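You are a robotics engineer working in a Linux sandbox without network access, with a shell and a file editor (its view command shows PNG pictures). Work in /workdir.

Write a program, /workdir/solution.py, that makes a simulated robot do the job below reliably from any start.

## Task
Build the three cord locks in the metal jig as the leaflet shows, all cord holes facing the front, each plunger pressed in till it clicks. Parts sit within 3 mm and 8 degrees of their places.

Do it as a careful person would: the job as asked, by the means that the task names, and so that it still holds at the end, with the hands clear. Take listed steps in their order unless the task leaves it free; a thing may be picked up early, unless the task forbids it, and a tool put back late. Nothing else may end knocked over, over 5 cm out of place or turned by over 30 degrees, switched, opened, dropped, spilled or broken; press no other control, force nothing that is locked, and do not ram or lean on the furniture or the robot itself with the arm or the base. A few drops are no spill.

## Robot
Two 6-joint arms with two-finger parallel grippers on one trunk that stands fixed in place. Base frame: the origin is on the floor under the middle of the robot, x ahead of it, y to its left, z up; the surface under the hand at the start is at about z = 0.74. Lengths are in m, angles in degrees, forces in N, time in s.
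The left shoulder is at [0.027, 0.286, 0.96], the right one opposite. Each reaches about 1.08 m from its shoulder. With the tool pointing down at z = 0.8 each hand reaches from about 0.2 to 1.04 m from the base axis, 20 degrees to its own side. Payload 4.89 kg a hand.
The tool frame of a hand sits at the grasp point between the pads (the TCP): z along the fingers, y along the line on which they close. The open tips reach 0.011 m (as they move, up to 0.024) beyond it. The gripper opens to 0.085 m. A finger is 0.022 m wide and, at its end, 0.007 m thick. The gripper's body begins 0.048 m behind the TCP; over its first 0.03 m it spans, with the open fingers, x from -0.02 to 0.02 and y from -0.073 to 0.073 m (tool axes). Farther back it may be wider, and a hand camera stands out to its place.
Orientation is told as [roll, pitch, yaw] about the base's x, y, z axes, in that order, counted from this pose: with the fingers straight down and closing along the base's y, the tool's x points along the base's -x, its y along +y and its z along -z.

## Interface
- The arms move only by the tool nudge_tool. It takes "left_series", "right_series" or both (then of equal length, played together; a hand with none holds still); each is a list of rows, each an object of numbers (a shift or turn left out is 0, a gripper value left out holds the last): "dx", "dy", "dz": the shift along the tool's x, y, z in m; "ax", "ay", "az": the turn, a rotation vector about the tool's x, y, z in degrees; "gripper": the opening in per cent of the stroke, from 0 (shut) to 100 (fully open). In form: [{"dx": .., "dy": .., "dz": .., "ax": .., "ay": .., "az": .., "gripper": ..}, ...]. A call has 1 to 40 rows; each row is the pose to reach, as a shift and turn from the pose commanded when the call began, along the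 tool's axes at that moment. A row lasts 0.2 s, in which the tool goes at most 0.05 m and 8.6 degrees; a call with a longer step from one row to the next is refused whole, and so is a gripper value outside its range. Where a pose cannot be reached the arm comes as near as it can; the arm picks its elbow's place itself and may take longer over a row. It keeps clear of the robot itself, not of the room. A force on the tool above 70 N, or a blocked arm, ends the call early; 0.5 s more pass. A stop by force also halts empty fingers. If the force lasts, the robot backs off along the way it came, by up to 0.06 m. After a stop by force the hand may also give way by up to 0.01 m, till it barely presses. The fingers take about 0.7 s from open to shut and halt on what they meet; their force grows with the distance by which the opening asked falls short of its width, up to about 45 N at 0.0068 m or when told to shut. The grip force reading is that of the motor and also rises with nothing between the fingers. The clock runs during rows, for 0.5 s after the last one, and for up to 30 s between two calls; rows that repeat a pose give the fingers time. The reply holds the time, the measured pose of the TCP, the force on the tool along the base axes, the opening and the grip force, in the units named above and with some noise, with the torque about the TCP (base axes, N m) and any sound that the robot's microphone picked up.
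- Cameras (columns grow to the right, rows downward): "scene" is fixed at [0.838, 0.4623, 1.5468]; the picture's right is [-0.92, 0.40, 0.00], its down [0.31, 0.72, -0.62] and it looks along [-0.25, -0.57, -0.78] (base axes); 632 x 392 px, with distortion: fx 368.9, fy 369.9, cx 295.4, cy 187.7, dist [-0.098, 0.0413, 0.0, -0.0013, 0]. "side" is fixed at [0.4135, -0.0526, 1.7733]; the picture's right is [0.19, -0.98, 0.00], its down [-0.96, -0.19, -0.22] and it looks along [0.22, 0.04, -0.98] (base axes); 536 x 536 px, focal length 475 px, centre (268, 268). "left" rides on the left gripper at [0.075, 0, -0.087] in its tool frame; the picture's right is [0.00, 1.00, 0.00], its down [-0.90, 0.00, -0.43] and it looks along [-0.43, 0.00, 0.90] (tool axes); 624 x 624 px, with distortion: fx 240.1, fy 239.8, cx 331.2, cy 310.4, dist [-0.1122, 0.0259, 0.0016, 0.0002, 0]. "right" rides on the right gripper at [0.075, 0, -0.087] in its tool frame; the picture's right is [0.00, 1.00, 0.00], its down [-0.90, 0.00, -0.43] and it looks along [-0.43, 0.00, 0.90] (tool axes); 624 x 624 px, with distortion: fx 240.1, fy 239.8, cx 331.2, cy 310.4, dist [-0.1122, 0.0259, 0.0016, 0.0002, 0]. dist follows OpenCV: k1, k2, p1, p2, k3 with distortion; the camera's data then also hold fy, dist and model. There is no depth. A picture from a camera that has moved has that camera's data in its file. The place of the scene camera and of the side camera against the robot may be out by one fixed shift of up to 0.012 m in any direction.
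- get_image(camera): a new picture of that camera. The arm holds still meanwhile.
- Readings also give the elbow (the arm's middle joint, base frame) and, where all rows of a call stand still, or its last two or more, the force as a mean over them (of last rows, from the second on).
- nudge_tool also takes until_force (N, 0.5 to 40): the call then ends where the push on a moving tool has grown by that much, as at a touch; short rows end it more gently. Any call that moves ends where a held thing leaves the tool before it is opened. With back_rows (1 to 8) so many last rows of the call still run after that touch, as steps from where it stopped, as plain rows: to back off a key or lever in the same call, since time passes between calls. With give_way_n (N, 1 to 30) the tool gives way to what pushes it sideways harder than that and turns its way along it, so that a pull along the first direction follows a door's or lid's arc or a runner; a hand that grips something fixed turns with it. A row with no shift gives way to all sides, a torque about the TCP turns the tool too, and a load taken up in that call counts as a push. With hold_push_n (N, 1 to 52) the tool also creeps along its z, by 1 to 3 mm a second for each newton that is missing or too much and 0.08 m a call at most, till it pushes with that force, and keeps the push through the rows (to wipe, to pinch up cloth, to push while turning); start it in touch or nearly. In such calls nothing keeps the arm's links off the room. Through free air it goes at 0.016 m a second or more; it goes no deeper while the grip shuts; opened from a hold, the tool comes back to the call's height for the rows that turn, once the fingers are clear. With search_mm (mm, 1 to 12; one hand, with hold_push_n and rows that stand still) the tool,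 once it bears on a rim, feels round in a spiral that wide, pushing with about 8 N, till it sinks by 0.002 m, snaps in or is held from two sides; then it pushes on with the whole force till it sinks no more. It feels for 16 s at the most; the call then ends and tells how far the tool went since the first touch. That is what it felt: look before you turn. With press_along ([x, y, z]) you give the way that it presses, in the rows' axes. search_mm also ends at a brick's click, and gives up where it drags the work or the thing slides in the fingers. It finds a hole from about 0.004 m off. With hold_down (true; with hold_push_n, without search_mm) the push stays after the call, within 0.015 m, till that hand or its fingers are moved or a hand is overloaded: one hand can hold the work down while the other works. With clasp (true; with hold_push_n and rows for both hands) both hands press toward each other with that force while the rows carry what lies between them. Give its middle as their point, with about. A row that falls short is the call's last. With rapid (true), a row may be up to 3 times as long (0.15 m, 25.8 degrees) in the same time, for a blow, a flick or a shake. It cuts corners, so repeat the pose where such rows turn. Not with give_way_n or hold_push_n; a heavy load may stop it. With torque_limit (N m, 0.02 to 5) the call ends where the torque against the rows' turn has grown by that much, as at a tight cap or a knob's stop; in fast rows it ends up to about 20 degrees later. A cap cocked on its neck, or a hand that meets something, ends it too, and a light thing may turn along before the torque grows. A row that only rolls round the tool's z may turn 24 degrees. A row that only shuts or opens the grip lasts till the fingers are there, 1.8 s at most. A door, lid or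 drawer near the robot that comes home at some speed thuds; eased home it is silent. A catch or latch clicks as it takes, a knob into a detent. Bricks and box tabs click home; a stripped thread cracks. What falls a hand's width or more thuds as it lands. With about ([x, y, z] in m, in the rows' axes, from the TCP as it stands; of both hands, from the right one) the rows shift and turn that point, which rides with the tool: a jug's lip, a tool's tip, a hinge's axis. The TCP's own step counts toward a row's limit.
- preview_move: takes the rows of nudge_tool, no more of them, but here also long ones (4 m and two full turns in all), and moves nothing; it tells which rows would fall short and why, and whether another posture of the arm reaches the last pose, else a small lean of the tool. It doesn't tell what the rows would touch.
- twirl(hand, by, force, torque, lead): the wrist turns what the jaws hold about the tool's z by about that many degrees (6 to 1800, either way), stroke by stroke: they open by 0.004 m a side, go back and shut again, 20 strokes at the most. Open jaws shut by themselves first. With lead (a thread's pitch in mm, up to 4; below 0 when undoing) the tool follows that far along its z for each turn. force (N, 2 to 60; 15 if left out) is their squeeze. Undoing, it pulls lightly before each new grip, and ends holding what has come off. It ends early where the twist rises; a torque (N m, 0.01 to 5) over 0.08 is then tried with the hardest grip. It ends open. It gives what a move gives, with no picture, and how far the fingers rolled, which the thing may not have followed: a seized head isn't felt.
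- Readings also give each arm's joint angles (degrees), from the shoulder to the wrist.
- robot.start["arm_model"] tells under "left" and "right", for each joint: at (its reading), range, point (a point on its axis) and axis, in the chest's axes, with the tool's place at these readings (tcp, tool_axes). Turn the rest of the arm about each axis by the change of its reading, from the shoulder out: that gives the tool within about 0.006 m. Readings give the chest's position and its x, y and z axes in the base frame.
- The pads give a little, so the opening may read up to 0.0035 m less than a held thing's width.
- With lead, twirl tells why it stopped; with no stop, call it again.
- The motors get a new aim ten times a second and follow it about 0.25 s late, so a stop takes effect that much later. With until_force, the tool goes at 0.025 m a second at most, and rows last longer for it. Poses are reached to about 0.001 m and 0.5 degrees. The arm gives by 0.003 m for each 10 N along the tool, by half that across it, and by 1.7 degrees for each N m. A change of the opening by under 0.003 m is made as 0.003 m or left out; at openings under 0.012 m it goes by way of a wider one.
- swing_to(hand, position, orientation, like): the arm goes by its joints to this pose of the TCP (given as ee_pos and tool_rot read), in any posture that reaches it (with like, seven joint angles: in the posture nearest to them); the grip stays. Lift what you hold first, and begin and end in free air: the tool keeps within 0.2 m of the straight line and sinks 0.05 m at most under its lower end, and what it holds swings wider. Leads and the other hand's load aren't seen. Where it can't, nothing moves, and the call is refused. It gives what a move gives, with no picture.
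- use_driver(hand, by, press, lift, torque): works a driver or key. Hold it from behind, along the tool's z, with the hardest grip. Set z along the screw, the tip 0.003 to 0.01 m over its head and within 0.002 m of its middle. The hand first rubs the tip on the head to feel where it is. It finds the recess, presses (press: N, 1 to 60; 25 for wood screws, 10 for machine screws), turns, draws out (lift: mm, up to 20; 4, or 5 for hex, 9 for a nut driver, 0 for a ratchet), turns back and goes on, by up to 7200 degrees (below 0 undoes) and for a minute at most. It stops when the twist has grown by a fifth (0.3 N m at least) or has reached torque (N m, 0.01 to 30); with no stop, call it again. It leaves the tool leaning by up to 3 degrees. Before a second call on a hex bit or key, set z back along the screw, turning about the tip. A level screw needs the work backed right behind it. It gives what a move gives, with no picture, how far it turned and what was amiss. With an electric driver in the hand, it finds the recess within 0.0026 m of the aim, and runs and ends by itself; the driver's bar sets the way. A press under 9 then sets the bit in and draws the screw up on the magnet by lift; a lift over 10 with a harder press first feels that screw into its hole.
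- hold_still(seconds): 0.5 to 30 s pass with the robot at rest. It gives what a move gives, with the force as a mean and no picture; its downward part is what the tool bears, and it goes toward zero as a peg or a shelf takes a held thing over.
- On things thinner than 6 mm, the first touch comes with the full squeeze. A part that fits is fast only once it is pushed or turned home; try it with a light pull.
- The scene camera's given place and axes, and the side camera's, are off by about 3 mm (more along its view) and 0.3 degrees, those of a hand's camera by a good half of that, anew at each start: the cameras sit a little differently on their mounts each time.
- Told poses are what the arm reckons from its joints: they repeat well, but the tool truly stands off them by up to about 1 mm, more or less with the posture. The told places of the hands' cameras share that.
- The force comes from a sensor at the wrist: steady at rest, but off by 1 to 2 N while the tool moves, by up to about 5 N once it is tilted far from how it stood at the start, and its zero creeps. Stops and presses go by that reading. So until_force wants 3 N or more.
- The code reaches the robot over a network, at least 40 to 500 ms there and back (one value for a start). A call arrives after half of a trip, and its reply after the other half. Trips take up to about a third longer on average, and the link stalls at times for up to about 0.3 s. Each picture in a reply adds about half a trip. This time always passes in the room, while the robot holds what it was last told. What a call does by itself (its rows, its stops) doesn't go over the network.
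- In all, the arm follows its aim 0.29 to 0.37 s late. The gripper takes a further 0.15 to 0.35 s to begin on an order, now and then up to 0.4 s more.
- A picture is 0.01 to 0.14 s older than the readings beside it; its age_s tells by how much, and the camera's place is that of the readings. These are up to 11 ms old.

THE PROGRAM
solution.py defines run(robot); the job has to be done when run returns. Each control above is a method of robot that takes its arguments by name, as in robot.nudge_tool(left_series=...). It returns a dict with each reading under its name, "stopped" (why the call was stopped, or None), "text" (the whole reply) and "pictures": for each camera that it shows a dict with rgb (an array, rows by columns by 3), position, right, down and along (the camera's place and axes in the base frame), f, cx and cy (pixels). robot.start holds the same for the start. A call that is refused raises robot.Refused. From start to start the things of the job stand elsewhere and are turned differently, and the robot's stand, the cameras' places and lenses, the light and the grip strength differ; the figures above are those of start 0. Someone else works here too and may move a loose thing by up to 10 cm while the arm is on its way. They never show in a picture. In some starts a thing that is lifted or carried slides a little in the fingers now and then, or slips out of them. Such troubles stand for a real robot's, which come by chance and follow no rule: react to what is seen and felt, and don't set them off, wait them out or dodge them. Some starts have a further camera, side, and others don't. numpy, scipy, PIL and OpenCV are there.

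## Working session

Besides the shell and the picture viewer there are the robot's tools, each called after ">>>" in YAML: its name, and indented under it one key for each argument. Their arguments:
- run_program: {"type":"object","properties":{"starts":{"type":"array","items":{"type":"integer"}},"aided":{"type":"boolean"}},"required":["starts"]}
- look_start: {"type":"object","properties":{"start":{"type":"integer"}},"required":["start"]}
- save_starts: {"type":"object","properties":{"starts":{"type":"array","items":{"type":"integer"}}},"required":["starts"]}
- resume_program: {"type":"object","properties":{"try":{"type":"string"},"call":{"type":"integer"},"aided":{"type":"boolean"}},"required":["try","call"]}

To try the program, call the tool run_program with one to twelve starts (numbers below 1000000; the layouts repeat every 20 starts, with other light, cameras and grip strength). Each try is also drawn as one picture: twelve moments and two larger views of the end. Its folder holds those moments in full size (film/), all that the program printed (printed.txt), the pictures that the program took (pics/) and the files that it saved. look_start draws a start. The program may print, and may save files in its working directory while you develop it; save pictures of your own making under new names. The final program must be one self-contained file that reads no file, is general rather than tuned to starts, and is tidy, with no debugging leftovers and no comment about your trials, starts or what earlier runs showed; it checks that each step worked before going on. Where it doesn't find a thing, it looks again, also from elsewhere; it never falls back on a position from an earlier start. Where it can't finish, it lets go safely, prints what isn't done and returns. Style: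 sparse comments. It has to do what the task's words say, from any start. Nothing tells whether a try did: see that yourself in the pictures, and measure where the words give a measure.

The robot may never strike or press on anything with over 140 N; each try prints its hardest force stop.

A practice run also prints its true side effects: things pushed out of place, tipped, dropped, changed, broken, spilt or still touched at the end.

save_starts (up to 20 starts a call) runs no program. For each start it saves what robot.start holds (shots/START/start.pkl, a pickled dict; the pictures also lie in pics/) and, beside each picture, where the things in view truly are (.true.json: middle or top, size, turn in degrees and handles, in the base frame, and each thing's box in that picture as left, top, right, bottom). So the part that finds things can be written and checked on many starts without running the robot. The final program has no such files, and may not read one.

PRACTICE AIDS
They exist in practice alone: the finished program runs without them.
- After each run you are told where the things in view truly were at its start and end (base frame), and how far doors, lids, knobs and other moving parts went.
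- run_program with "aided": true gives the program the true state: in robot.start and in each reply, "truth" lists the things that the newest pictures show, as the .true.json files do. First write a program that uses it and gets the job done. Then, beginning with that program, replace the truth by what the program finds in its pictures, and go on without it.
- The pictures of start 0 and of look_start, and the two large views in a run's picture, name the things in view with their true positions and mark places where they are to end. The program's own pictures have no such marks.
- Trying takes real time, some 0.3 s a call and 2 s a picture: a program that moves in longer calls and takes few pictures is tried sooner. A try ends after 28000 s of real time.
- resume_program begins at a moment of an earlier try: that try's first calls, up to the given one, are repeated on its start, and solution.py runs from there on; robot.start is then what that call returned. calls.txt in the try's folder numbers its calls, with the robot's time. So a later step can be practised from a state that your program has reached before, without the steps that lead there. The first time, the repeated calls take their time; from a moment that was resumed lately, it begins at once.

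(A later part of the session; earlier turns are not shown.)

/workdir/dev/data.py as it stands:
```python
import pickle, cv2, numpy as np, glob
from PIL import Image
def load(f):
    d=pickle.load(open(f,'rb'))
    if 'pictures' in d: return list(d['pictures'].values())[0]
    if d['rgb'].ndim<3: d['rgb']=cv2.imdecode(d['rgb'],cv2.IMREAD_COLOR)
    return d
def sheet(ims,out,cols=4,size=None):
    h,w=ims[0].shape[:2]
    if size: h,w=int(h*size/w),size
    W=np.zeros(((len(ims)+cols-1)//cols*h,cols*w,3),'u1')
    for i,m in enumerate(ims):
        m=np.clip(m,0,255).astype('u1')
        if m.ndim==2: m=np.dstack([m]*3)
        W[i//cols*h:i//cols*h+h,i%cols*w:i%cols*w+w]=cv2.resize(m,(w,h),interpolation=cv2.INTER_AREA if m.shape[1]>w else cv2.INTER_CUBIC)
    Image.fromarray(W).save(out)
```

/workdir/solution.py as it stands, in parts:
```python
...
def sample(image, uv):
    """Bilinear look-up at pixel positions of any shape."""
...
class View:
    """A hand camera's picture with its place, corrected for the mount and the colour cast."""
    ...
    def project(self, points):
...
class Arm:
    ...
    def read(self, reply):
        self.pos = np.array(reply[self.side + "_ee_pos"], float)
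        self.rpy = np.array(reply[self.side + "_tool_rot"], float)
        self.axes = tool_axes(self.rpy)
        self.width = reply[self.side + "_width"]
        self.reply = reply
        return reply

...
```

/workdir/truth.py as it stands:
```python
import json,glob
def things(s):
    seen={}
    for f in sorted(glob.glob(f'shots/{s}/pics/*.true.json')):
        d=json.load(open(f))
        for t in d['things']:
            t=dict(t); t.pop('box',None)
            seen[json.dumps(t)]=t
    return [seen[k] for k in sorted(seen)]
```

View /workdir/v/a.png

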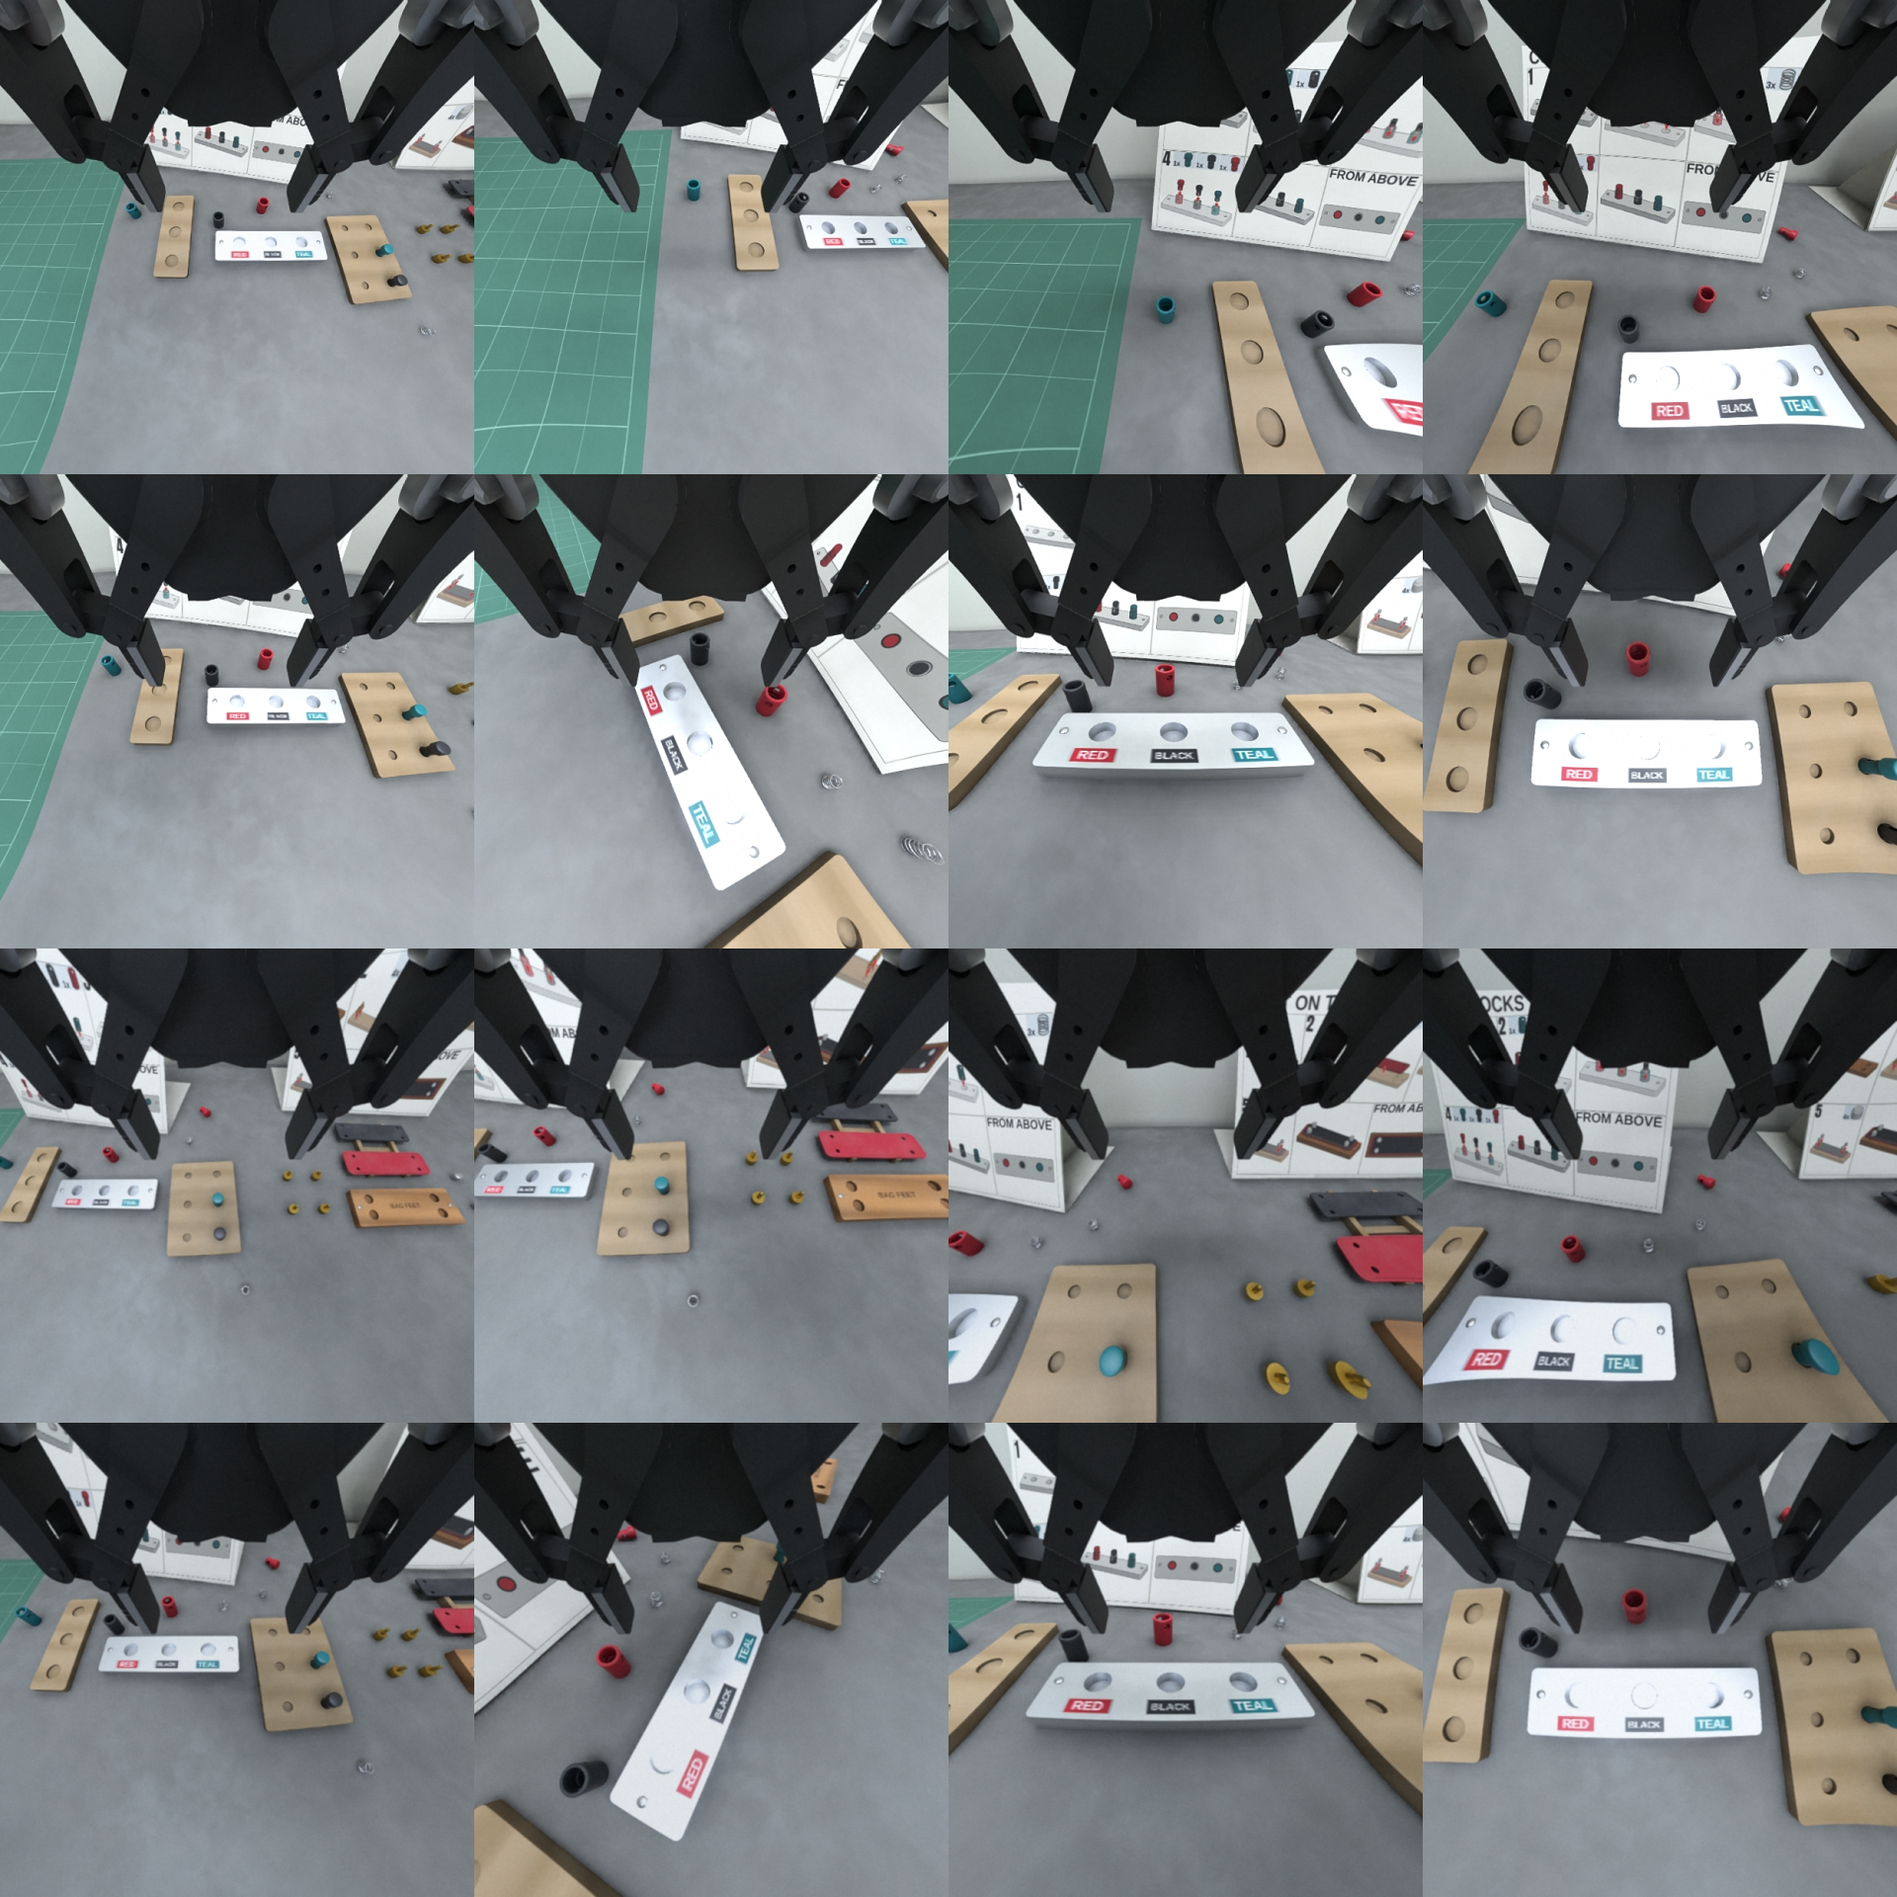

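>>> run_program:
  starts: [30,31,32,33,54,35,36,37,38,39]
  aided: true

```text
start 30: the program ran to its end; ended at 73 s after 39 calls; force stops 0; side effects: none; picture: runs/008_start30/film.png
truly, at the start (base frame, m): red cord lock barrel middle [0.694, 0.149, 0.756], turned 155.0 degrees; cord lock spring middle [0.654, 0.172, 0.747], turned 70.0 degrees; black cord lock barrel middle [0.399, 0.172, 0.756], turned -136.0 degrees; cord lock spring middle [0.547, -0.225, 0.747], turned -117.0 degrees; teal cord lock barrel middle [0.815, 0.249, 0.756], turned -71.0 degrees; cord lock spring middle [0.756, 0.019, 0.747], turned -67.0 degrees; red cord lock plunger middle [0.652, -0.235, 0.749], turned -33.0 degrees; black cord lock plunger middle [0.53, -0.146, 0.763], turned -95.0 degrees; teal cord lock plunger middle [0.589, -0.151, 0.763], turned -95.0 degrees; brass bag foot middle [0.63, -0.29, 0.754], turned -90.0 degrees; brass bag foot middle [0.63, -0.35, 0.754], turned -90.0 degrees; brass bag foot middle [0.56, -0.29, 0.754], turned -90.0 degrees; brass bag foot middle [0.56, -0.35, 0.754], turned -90.0 degrees; spring block middle [0.592, -0.123, 0.746], turned -95.0 degrees; barrel block middle [0.62, 0.255, 0.746], turned -90.0 degrees; red bottom panel middle [0.66, -0.52, 0.755], turned -90.0 degrees
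truly, at the end (base frame, m): red cord lock barrel middle [0.694, 0.149, 0.756], turned 155.0 degrees; cord lock spring middle [0.654, 0.172, 0.747], turned 70.0 degrees; black cord lock barrel middle [0.399, 0.172, 0.756], turned -136.0 degrees; cord lock spring middle [0.547, -0.225, 0.747], turned -117.0 degrees; teal cord lock barrel middle [0.815, 0.249, 0.756], turned -71.0 degrees; cord lock spring middle [0.756, 0.019, 0.747], turned -67.0 degrees; red cord lock plunger middle [0.652, -0.235, 0.749], turned -33.0 degrees; black cord lock plunger middle [0.53, -0.146, 0.763], turned -95.0 degrees; teal cord lock plunger middle [0.589, -0.151, 0.763], turned -95.0 degrees; brass bag foot middle [0.56, -0.35, 0.754], turned -90.0 degrees; brass bag foot middle [0.56, -0.29, 0.754], turned -90.0 degrees; brass bag foot middle [0.63, -0.35, 0.754], turned -90.0 degrees; red bottom panel middle [0.66, -0.52, 0.755], turned -90.0 degrees; brass bag foot middle [0.63, -0.29, 0.754], turned -90.0 degrees; barrel block middle [0.62, 0.255, 0.746], turned -90.0 degrees; panel rest middle [0.705, -0.52, 0.747], turned -90.0 degrees
[0.596 0.07  0.756]

start 31: the program ran to its end; ended at 79 s after 39 calls; force stops 0; side effects: none; picture: runs/008_start31/film.png
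truly, at the start (base frame, m): red cord lock barrel middle [0.678, 0.13, 0.756], turned 125.0 degrees; cord lock spring middle [0.537, 0.137, 0.747], turned -6.0 degrees; black cord lock barrel middle [0.664, -0.003, 0.756], turned -26.0 degrees; cord lock spring middle [0.504, -0.085, 0.747], turned -52.0 degrees; teal cord lock barrel middle [0.73, 0.025, 0.756], turned -49.0 degrees; cord lock spring middle [0.438, -0.044, 0.747], turned -3.0 degrees; red cord lock plunger middle [0.628, -0.218, 0.763], turned -68.0 degrees; black cord lock plunger middle [0.516, -0.262, 0.763], turned -68.0 degrees; teal cord lock plunger middle [0.572, -0.24, 0.763], turned -68.0 degrees; brass bag foot middle [0.63, -0.4, 0.754], turned -90.0 degrees; brass bag foot middle [0.63, -0.34, 0.754], turned -90.0 degrees; brass bag foot middle [0.56, -0.4, 0.754], turned -90.0 degrees; brass bag foot middle [0.56, -0.34, 0.754], turned -90.0 degrees; red bottom panel middle [0.66, -0.57, 0.755], turned -90.0 degrees; barrel block middle [0.62, 0.205, 0.746], turned -90.0 degrees; panel rest middle [0.705, -0.57, 0.747], turned -90.0 degrees
truly, at the end (base frame, m): red cord lock barrel middle [0.678, 0.13, 0.756], turned 125.0 degrees; cord lock spring middle [0.537, 0.137, 0.747], turned -6.0 degrees; black cord lock barrel middle [0.664, -0.003, 0.756], turned -26.0 degrees; cord lock spring middle [0.504, -0.085, 0.747], turned -52.0 degrees; teal cord lock barrel middle [0.73, 0.025, 0.756], turned -49.0 degrees; cord lock spring middle [0.438, -0.044, 0.747], turned -3.0 degrees; red cord lock plunger middle [0.628, -0.218, 0.763], turned -68.0 degrees; black cord lock plunger middle [0.516, -0.262, 0.763], turned -68.0 degrees; teal cord lock plunger middle [0.572,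 -0.24, 0.763], turned -68.0 degrees; brass bag foot middle [0.56, -0.4, 0.754], turned -90.0 degrees; brass bag foot middle [0.56, -0.34, 0.754], turned -90.0 degrees; brass bag foot middle [0.63, -0.4, 0.754], turned -90.0 degrees; brass bag foot middle [0.63, -0.34, 0.754], turned -90.0 degrees; red bottom panel middle [0.66, -0.57, 0.755], turned -90.0 degrees; spring block middle [0.561, -0.214, 0.746], turned -68.0 degrees; panel rest middle [0.705, -0.57, 0.747], turned -90.0 degrees
[0.596 0.02  0.756]

start 32: the program ran to its end; ended at 79 s after 39 calls; force stops 0; side effects: none; picture: runs/008_start32/film.png
truly, at the start (base frame, m): red cord lock barrel middle [0.691, 0.012, 0.756], turned -147.0 degrees; cord lock spring middle [0.512, -0.176, 0.747], turned 140.0 degrees; black cord lock barrel middle [0.661, -0.085, 0.756], turned -60.0 degrees; cord lock spring middle [0.531, 0.01, 0.747], turned -151.0 degrees; teal cord lock barrel middle [0.485, 0.215, 0.756], turned 27.0 degrees; cord lock spring middle [0.806, -0.274, 0.747], turned 82.0 degrees; red cord lock plunger middle [0.725, -0.27, 0.763], turned -98.0 degrees; black cord lock plunger middle [0.606, -0.252, 0.763], turned -98.0 degrees; teal cord lock plunger middle [0.665, -0.261, 0.763], turned -98.0 degrees; barrel block middle [0.62, 0.155, 0.746], turned -90.0 degrees; leaflet middle [0.856, 0.075, 0.873], turned -89.0 degrees; spring block middle [0.669, -0.233, 0.746], turned -98.0 degrees; brass bag foot middle [0.56, -0.39, 0.754], turned -90.0 degrees; brass bag foot middle [0.63, -0.39, 0.754], turned -90.0 degrees; brass bag foot middle [0.56, -0.45, 0.754], turned -90.0 degrees; brass bag foot middle [0.63, -0.45, 0.754], turned -90.0 degrees
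truly, at the end (base frame, m): red cord lock barrel middle [0.691, 0.012, 0.756], turned -147.0 degrees; cord lock spring middle [0.512, -0.176, 0.747], turned 140.0 degrees; black cord lock barrel middle [0.661, -0.085, 0.756], turned -60.0 degrees; cord lock spring middle [0.531, 0.01, 0.747], turned -151.0 degrees; teal cord lock barrel middle [0.485, 0.215, 0.756], turned 27.0 degrees; cord lock spring middle [0.806, -0.274, 0.747], turned 82.0 degrees; red cord lock plunger middle [0.725, -0.27, 0.763], turned -98.0 degrees; black cord lock plunger middle [0.606, -0.252, 0.763], turned -98.0 degrees; teal cord lock plunger middle [0.665, -0.261, 0.763], turned -98.0 degrees; brass bag foot middle [0.56, -0.45, 0.754], turned -90.0 degrees; brass bag foot middle [0.56, -0.39, 0.754], turned -90.0 degrees; brass bag foot middle [0.63, -0.45, 0.754], turned -90.0 degrees; brass bag foot middle [0.63, -0.39, 0.754], turned -90.0 degrees; red bottom panel middle [0.66, -0.62, 0.755], turned -90.0 degrees; panel rest middle [0.705, -0.62, 0.747], turned -90.0 degrees; spring block middle [0.669, -0.233, 0.746], turned -98.0 degrees
[ 0.596 -0.03   0.756]

start 33: the program ran to its end; ended at 75 s after 39 calls; force stops 0; side effects: none; picture: runs/008_start33/film.png
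truly, at the start (base frame, m): red cord lock barrel middle [0.72, 0.097, 0.756], turned 56.0 degrees; cord lock spring middle [0.497, 0.026, 0.747], turned 176.0 degrees; black cord lock barrel middle [0.634, 0.311, 0.756], turned 65.0 degrees; cord lock spring middle [0.444, -0.117, 0.747], turned -140.0 degrees; teal cord lock barrel middle [0.474, 0.245, 0.756], turned 60.0 degrees; cord lock spring middle [0.485, -0.014, 0.747], turned 156.0 degrees; red cord lock plunger middle [0.698, -0.215, 0.763], turned -98.0 degrees; black cord lock plunger middle [0.579, -0.199, 0.763], turned -98.0 degrees; teal cord lock plunger middle [0.638, -0.207, 0.763], turned -98.0 degrees; barrel block middle [0.62, 0.205, 0.746], turned -90.0 degrees; spring block middle [0.642, -0.179, 0.746], turned -98.0 degrees; brass bag foot middle [0.56, -0.34, 0.754], turned -90.0 degrees; brass bag foot middle [0.63, -0.34, 0.754], turned -90.0 degrees; brass bag foot middle [0.56, -0.4, 0.754], turned -90.0 degrees; brass bag foot middle [0.63, -0.4, 0.754], turned -90.0 degrees; leaflet middle [0.878, 0.055, 0.873], turned -85.0 degrees
truly, at the end (base frame, m): red cord lock barrel middle [0.72, 0.097, 0.756], turned 56.0 degrees; cord lock spring middle [0.497, 0.026, 0.747], turned 176.0 degrees; black cord lock barrel middle [0.634, 0.311, 0.756], turned 65.0 degrees; cord lock spring middle [0.444, -0.117, 0.747], turned -140.0 degrees; teal cord lock barrel middle [0.474, 0.245, 0.756], turned 60.0 degrees; cord lock spring middle [0.485, -0.014, 0.747], turned 156.0 degrees; red cord lock plunger middle [0.698, -0.215, 0.763], turned -98.0 degrees; black cord lock plunger middle [0.579, -0.199, 0.763], turned -98.0 degrees; teal cord lock plunger middle [0.638, -0.207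, 0.763], turned -98.0 degrees; brass bag foot middle [0.56, -0.4, 0.754], turned -90.0 degrees; brass bag foot middle [0.56, -0.34, 0.754], turned -90.0 degrees; brass bag foot middle [0.63, -0.4, 0.754], turned -90.0 degrees; brass bag foot middle [0.63, -0.34, 0.754], turned -90.0 degrees; red bottom panel middle [0.66, -0.57, 0.755], turned -90.0 degrees; panel rest middle [0.705, -0.57, 0.747], turned -90.0 degrees; barrel block middle [0.62, 0.205, 0.746], turned -90.0 degrees
[0.596 0.02  0.756]

start 54: the program ran to its end; ended at 64 s after 39 calls; force stops 0; side effects: none; picture: runs/008_start54/film.png
truly, at the start (base frame, m): red cord lock barrel middle [0.489, 0.094, 0.756], turned 95.0 degrees; cord lock spring middle [0.556, 0.135, 0.747], turned -64.0 degrees; black cord lock barrel middle [0.769, 0.126, 0.756], turned 166.0 degrees; cord lock spring middle [0.735, 0.176, 0.747], turned 89.0 degrees; teal cord lock barrel middle [0.741, 0.405, 0.756], turned -38.0 degrees; cord lock spring middle [0.53, -0.136, 0.747], turned -147.0 degrees; red cord lock plunger middle [0.739, -0.158, 0.763], turned -99.0 degrees; black cord lock plunger middle [0.621, -0.138, 0.763], turned -99.0 degrees; teal cord lock plunger middle [0.68, -0.148, 0.763], turned -99.0 degrees; spring block middle [0.684, -0.12, 0.746], turned -99.0 degrees; brass bag foot middle [0.61, -0.24, 0.754], turned -90.0 degrees; brass bag foot middle [0.68, -0.24, 0.754], turned -90.0 degrees; brass bag foot middle [0.61, -0.3, 0.754], turned -90.0 degrees; brass bag foot middle [0.68, -0.3, 0.754], turned -90.0 degrees; barrel block middle [0.67, 0.305, 0.746], turned -90.0 degrees; leaflet middle [0.929, 0.021, 0.873], turned -96.0 degrees
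truly, at the end (base frame, m): red cord lock barrel middle [0.489, 0.094, 0.756], turned 95.0 degrees; cord lock spring middle [0.556, 0.135, 0.747], turned -64.0 degrees; black cord lock barrel middle [0.769, 0.126, 0.756], turned 166.0 degrees; cord lock spring middle [0.735, 0.176, 0.747], turned 89.0 degrees; teal cord lock barrel middle [0.741, 0.405, 0.756], turned -38.0 degrees; cord lock spring middle [0.53, -0.136, 0.747], turned -147.0 degrees; red cord lock plunger middle [0.739, -0.158, 0.763], turned -99.0 degrees; black cord lock plunger middle [0.621, -0.138, 0.763], turned -99.0 degrees; teal cord lock plunger middle [0.68, -0.148, 0.763], turned -99.0 degrees; brass bag foot middle [0.61, -0.3, 0.754], turned -90.0 degrees; red bottom panel middle [0.71, -0.47, 0.755], turned -90.0 degrees; brass bag foot middle [0.61, -0.24, 0.754], turned -90.0 degrees; barrel block middle [0.67, 0.305, 0.746], turned -90.0 degrees; brass bag foot middle [0.68, -0.3, 0.754], turned -90.0 degrees; panel rest middle [0.755, -0.47, 0.747], turned -90.0 degrees; brass bag foot middle [0.68, -0.24, 0.754], turned -90.0 degrees
[0.646 0.12  0.756]

start 35: the program ran to its end; ended at 82 s after 39 calls; force stops 0; side effects: none; picture: runs/008_start35/film.png
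truly, at the start (base frame, m): red cord lock barrel middle [0.549, 0.116, 0.756], turned -66.0 degrees; cord lock spring middle [0.565, -0.289, 0.747], turned 65.0 degrees; black cord lock barrel middle [0.728, 0.173, 0.75], turned -148.0 degrees; cord lock spring middle [0.558, -0.176, 0.747], turned 77.0 degrees; teal cord lock barrel middle [0.613, -0.162, 0.756], turned 2.0 degrees; cord lock spring middle [0.647, -0.106, 0.747], turned 47.0 degrees; red cord lock plunger middle [0.902, -0.331, 0.749], turned -28.0 degrees; black cord lock plunger middle [0.71, -0.313, 0.763], turned -90.0 degrees; teal cord lock plunger middle [0.77, -0.313, 0.763], turned -90.0 degrees; brass bag foot middle [0.71, -0.44, 0.754], turned -90.0 degrees; barrel block middle [0.694, 0.082, 0.746], turned -65.0 degrees; brass bag foot middle [0.71, -0.5, 0.754], turned -90.0 degrees; spring block middle [0.77, -0.285, 0.746], turned -90.0 degrees; brass bag foot middle [0.78, -0.44, 0.754], turned -90.0 degrees; brass bag foot middle [0.78, -0.5, 0.754], turned -90.0 degrees
truly, at the end (base frame, m): red cord lock barrel middle [0.549, 0.116, 0.756], turned -66.0 degrees; cord lock spring middle [0.565, -0.289, 0.747], turned 65.0 degrees; black cord lock barrel middle [0.728, 0.173, 0.75], turned -148.0 degrees; cord lock spring middle [0.558, -0.176, 0.747], turned 77.0 degrees; teal cord lock barrel middle [0.613, -0.162, 0.756], turned 2.0 degrees; cord lock spring middle [0.647, -0.106, 0.747], turned 47.0 degrees; red cord lock plunger middle [0.902, -0.331, 0.749], turned -28.0 degrees; black cord lock plunger middle [0.71, -0.313, 0.763], turned -90.0 degrees; teal cord lock plunger middle [0.77, -0.313, 0.763], turned -90.0 degrees; brass bag foot middle [0.71, -0.44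, 0.754], turned -90.0 degrees; brass bag foot middle [0.71, -0.5, 0.754], turned -90.0 degrees; brass bag foot middle [0.78, -0.44, 0.754], turned -90.0 degrees; brass bag foot middle [0.78, -0.5, 0.754], turned -90.0 degrees; spring block middle [0.77, -0.285, 0.746], turned -90.0 degrees
[ 0.746 -0.08   0.756]
short left [ 0.796 -0.08   0.816] [ 0.7889 -0.0798  0.8145]

start 36: the program ran to its end; ended at 78 s after 39 calls; force stops 0; side effects: none; picture: runs/008_start36/film.png
truly, at the start (base frame, m): red cord lock barrel middle [0.776, -0.058, 0.756], turned -82.0 degrees; cord lock spring middle [0.788, 0.02, 0.747], turned 70.0 degrees; black cord lock barrel middle [0.791, 0.07, 0.756], turned -136.0 degrees; cord lock spring middle [0.817, -0.19, 0.747], turned -88.0 degrees; teal cord lock barrel middle [0.654, 0.283, 0.756], turned -111.0 degrees; cord lock spring middle [0.752, 0.059, 0.747], turned -151.0 degrees; red cord lock plunger middle [0.727, -0.288, 0.749], turned -51.0 degrees; black cord lock plunger middle [0.577, -0.229, 0.763], turned -110.0 degrees; teal cord lock plunger middle [0.633, -0.249, 0.763], turned -110.0 degrees; barrel block middle [0.72, 0.205, 0.746], turned -90.0 degrees; brass bag foot middle [0.66, -0.34, 0.754], turned -90.0 degrees; brass bag foot middle [0.73, -0.34, 0.754], turned -90.0 degrees; brass bag foot middle [0.66, -0.4, 0.754], turned -90.0 degrees; spring block middle [0.643, -0.223, 0.746], turned -110.0 degrees; brass bag foot middle [0.73, -0.4, 0.754], turned -90.0 degrees; red bottom panel middle [0.76, -0.57, 0.755], turned -90.0 degrees
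truly, at the end (base frame, m): red cord lock barrel middle [0.776, -0.058, 0.756], turned -82.0 degrees; cord lock spring middle [0.788, 0.02, 0.747], turned 70.0 degrees; black cord lock barrel middle [0.791, 0.07, 0.756], turned -136.0 degrees; cord lock spring middle [0.817, -0.19, 0.747], turned -88.0 degrees; teal cord lock barrel middle [0.654, 0.283, 0.756], turned -111.0 degrees; cord lock spring middle [0.752, 0.059, 0.747], turned -151.0 degrees; red cord lock plunger middle [0.727, -0.288, 0.749], turned -51.0 degrees; black cord lock plunger middle [0.577, -0.229, 0.763], turned -110.0 degrees; teal cord lock plunger middle [0.633, -0.249, 0.763], turned -110.0 degrees; brass bag foot middle [0.66, -0.4, 0.754], turned -90.0 degrees; brass bag foot middle [0.66, -0.34, 0.754], turned -90.0 degrees; brass bag foot middle [0.73, -0.4, 0.754], turned -90.0 degrees; brass bag foot middle [0.73, -0.34, 0.754], turned -90.0 degrees; spring block middle [0.643, -0.223, 0.746], turned -110.0 degrees; red bottom panel middle [0.76, -0.57, 0.755], turned -90.0 degrees; barrel block middle [0.72, 0.205, 0.746], turned -90.0 degrees
[0.696 0.02  0.756]

start 37: the program ran to its end; ended at 77 s after 39 calls; force stops 0; side effects: none; picture: runs/008_start37/film.png
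truly, at the start (base frame, m): red cord lock barrel middle [0.664, 0.108, 0.756], turned 96.0 degrees; cord lock spring middle [0.807, 0.062, 0.747], turned 120.0 degrees; black cord lock barrel middle [0.835, 0.001, 0.756], turned -31.0 degrees; cord lock spring middle [0.802, -0.072, 0.747], turned 102.0 degrees; teal cord lock barrel middle [0.64, 0.31, 0.756], turned 63.0 degrees; cord lock spring middle [0.67, -0.087, 0.746], turned -176.0 degrees; red cord lock plunger middle [0.792, -0.197, 0.763], turned -88.0 degrees; black cord lock plunger middle [0.672, -0.201, 0.763], turned -88.0 degrees; teal cord lock plunger middle [0.732, -0.199, 0.763], turned -88.0 degrees; brass bag foot middle [0.71, -0.35, 0.754], turned -90.0 degrees; brass bag foot middle [0.71, -0.29, 0.754], turned -90.0 degrees; brass bag foot middle [0.78, -0.35, 0.754], turned -90.0 degrees; brass bag foot middle [0.78, -0.29, 0.754], turned -90.0 degrees; spring block middle [0.732, -0.171, 0.746], turned -88.0 degrees; barrel block middle [0.77, 0.255, 0.746], turned -90.0 degrees; red bottom panel middle [0.81, -0.52, 0.755], turned -90.0 degrees
truly, at the end (base frame, m): red cord lock barrel middle [0.664, 0.108, 0.756], turned 96.0 degrees; cord lock spring middle [0.807, 0.062, 0.747], turned 120.0 degrees; black cord lock barrel middle [0.835, 0.001, 0.756], turned -31.0 degrees; cord lock spring middle [0.802, -0.072, 0.747], turned 102.0 degrees; teal cord lock barrel middle [0.64, 0.31, 0.756], turned 63.0 degrees; cord lock spring middle [0.67, -0.087, 0.746], turned -176.0 degrees; red cord lock plunger middle [0.792, -0.197, 0.763], turned -88.0 degrees; black cord lock plunger middle [0.672, -0.201, 0.763], turned -88.0 degrees; teal cord lock plunger middle [0.732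, -0.199, 0.763], turned -88.0 degrees; brass bag foot middle [0.71, -0.35, 0.754], turned -90.0 degrees; brass bag foot middle [0.71, -0.29, 0.754], turned -90.0 degrees; brass bag foot middle [0.78, -0.35, 0.754], turned -90.0 degrees; red bottom panel middle [0.81, -0.52, 0.755], turned -90.0 degrees; brass bag foot middle [0.78, -0.29, 0.754], turned -90.0 degrees
[0.746 0.07  0.756]
short right [0.796 0.07  0.816] [0.79   0.0695 0.8163]

start 38: the program ran to its end; ended at 65 s after 39 calls; force stops 0; side effects: none; picture: runs/008_start38/film.png
truly, at the start (base frame, m): red cord lock barrel middle [0.519, -0.001, 0.756], turned 82.0 degrees; cord lock spring middle [0.475, 0.072, 0.747], turned -7.0 degrees; black cord lock barrel middle [0.667, 0.062, 0.756], turned -76.0 degrees; cord lock spring middle [0.443, -0.173, 0.747], turned -56.0 degrees; teal cord lock barrel middle [0.422, 0.071, 0.756], turned 118.0 degrees; cord lock spring middle [0.549, -0.132, 0.747], turned 123.0 degrees; red cord lock plunger middle [0.746, -0.145, 0.749], turned 54.0 degrees; black cord lock plunger middle [0.552, -0.259, 0.763], turned -85.0 degrees; teal cord lock plunger middle [0.611, -0.254, 0.763], turned -85.0 degrees; brass bag foot middle [0.63, -0.34, 0.754], turned -90.0 degrees; brass bag foot middle [0.63, -0.4, 0.754], turned -90.0 degrees; spring block middle [0.609, -0.226, 0.746], turned -85.0 degrees; brass bag foot middle [0.56, -0.34, 0.754], turned -90.0 degrees; brass bag foot middle [0.56, -0.4, 0.754], turned -90.0 degrees; barrel block middle [0.62, 0.205, 0.746], turned -90.0 degrees; red bottom panel middle [0.66, -0.57, 0.755], turned -90.0 degrees
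truly, at the end (base frame, m): red cord lock barrel middle [0.519, -0.001, 0.756], turned 82.0 degrees; cord lock spring middle [0.475, 0.072, 0.747], turned -7.0 degrees; black cord lock barrel middle [0.667, 0.062, 0.756], turned -76.0 degrees; cord lock spring middle [0.443, -0.173, 0.747], turned -56.0 degrees; teal cord lock barrel middle [0.422, 0.071, 0.756], turned 118.0 degrees; cord lock spring middle [0.549, -0.132, 0.747], turned 123.0 degrees; red cord lock plunger middle [0.746, -0.145, 0.749], turned 54.0 degrees; black cord lock plunger middle [0.552, -0.259, 0.763], turned -85.0 degrees; teal cord lock plunger middle [0.611, -0.254, 0.763], turned -85.0 degrees; brass bag foot middle [0.56, -0.4, 0.754], turned -90.0 degrees; brass bag foot middle [0.56, -0.34, 0.754], turned -90.0 degrees; brass bag foot middle [0.63, -0.4, 0.754], turned -90.0 degrees; brass bag foot middle [0.63, -0.34, 0.754], turned -90.0 degrees; red bottom panel middle [0.66, -0.57, 0.755], turned -90.0 degrees; spring block middle [0.609, -0.226, 0.746], turned -85.0 degrees; panel rest middle [0.705, -0.57, 0.747], turned -90.0 degrees
[0.596 0.02  0.756]

start 39: the program ran to its end; ended at 67 s after 39 calls; force stops 0; side effects: none; picture: runs/008_start39/film.png
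truly, at the start (base frame, m): red cord lock barrel middle [0.649, -0.052, 0.756], turned 169.0 degrees; cord lock spring middle [0.727, -0.109, 0.747], turned 98.0 degrees; black cord lock barrel middle [0.412, 0.079, 0.756], turned -116.0 degrees; cord lock spring middle [0.52, -0.051, 0.747], turned -92.0 degrees; teal cord lock barrel middle [0.428, -0.013, 0.756], turned 139.0 degrees; cord lock spring middle [0.493, -0.328, 0.747], turned -147.0 degrees; red cord lock plunger middle [0.647, -0.345, 0.763], turned -111.0 degrees; black cord lock plunger middle [0.536, -0.301, 0.763], turned -111.0 degrees; teal cord lock plunger middle [0.591, -0.323, 0.763], turned -111.0 degrees; brass bag foot middle [0.63, -0.44, 0.754], turned -90.0 degrees; brass bag foot middle [0.63, -0.5, 0.754], turned -90.0 degrees; brass bag foot middle [0.56, -0.44, 0.754], turned -90.0 degrees; brass bag foot middle [0.56, -0.5, 0.754], turned -90.0 degrees; barrel block middle [0.62, 0.105, 0.746], turned -90.0 degrees; spring block middle [0.602, -0.297, 0.746], turned -111.0 degrees; red bottom panel middle [0.66, -0.67, 0.755], turned -90.0 degrees
truly, at the end (base frame, m): red cord lock barrel middle [0.649, -0.052, 0.756], turned 169.0 degrees; cord lock spring middle [0.727, -0.109, 0.747], turned 98.0 degrees; black cord lock barrel middle [0.412, 0.079, 0.756], turned -116.0 degrees; cord lock spring middle [0.52, -0.051, 0.747], turned -92.0 degrees; teal cord lock barrel middle [0.428, -0.013, 0.756], turned 139.0 degrees; cord lock spring middle [0.493, -0.328, 0.747], turned -147.0 degrees; red cord lock plunger middle [0.647, -0.345, 0.763], turned -111.0 degrees; black cord lock plunger middle [0.536, -0.301, 0.763], turned -111.0 degrees; teal cord lock plunger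 middle [0.591, -0.323, 0.763], turned -111.0 degrees; brass bag foot middle [0.56, -0.44, 0.754], turned -90.0 degrees; brass bag foot middle [0.56, -0.5, 0.754], turned -90.0 degrees; brass bag foot middle [0.63, -0.44, 0.754], turned -90.0 degrees; brass bag foot middle [0.63, -0.5, 0.754], turned -90.0 degrees; spring block middle [0.602, -0.297, 0.746], turned -111.0 degrees; red bottom panel middle [0.66, -0.67, 0.755], turned -90.0 degrees; panel rest middle [0.705, -0.67, 0.747], turned -90.0 degrees
[ 0.596 -0.08   0.756]
```

```bash
cd /workdir && cat > dev/build.py <<'EOF'
import glob, sys, types
def source(extra=()):
    return '\n\n'.join(open(f).read().rstrip('\n')+'\n' for f in sorted(glob.glob('/workdir/src/*.py'))+list(extra))
def module():
    m=types.ModuleType('S'); open('/tmp/S.py','w').write(source()); exec(compile(source(),'/tmp/S.py','exec'),m.__dict__); sys.modules['S']=m; return m
if __name__=='__main__':
    open('/workdir/solution.py','w').write(source(sys.argv[1:]))
EOF
cat >> dev/data.py <<'EOF'
import sys; sys.path.insert(0,'/workdir/dev'); sys.path.insert(0,'/workdir')
import build
S=build.module()
np.set_printoptions(precision=2,suppress=True,linewidth=200)
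SETS=sorted(glob.glob('/workdir/runs/007_start*')+glob.glob('/workdir/runs/008_start*'),key=lambda d:int(d.split('start')[-1])%20)
EOF
cat > /tmp/a.py <<'EOF'
import sys; sys.path.insert(0,'dev')
from data import *
g=np.linspace(-1.6,1.6,800); X,Y=np.meshgrid(g,g)
acc=np.zeros(X.shape); ins=np.zeros(X.shape)
for d in SETS:
    for a in ('left','right'):
        vs=[S.View(load(f)) for f in glob.glob(f'{d}/{a}_*.pkl')]
        m=np.max([v.grey for v in vs],0); v=vs[0]
        uv=v.project(v.origin+np.dstack([X,Y,X*0+1])@v.axes.T)
        inside=(uv>0).all(-1)&(uv<623).all(-1)
        acc+=(S.sample(m,uv)<85)&inside; ins+=inside
im=np.dstack([255*(acc>0),acc*6,ins*3]).astype('u1')
for t in np.arange(-1.5,1.6,0.1):
    k=int(round((t+1.6)/3.2*799)); c=255 if abs(t*2-round(t*2))<1e-6 else 90; im[k,::3]=c; im[::3,k]=c
Image.fromarray(im).save('v/a.png')
from truth import things
for s in (0,2,12):
    print([t for t in things(s) if t['name']=='leaflet'])
print([t for t in things(2) if 'foot' in t['name']][:1])
EOF
python /tmp/a.py
```

```text
[]
[{'name': 'leaflet', 'centre': [0.928, 0.154, 0.873], 'size': [0.42, 0.193, 0.265], 'yaw': -101.0, 'tilt': 0, 'foot_top_z': [0.74, 1.005]}]
[{'name': 'leaflet', 'centre': [0.856, 0.076, 0.873], 'size': [0.42, 0.193, 0.265], 'yaw': -89.0, 'tilt': 0, 'foot_top_z': [0.74, 1.005]}]
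[{'name': 'brass bag foot', 'centre': [0.61, -0.29, 0.754], 'size': [0.018, 0.018, 0.029], 'yaw': -90.0, 'tilt': 0, 'foot_top_z': [0.74, 0.769]}]
```

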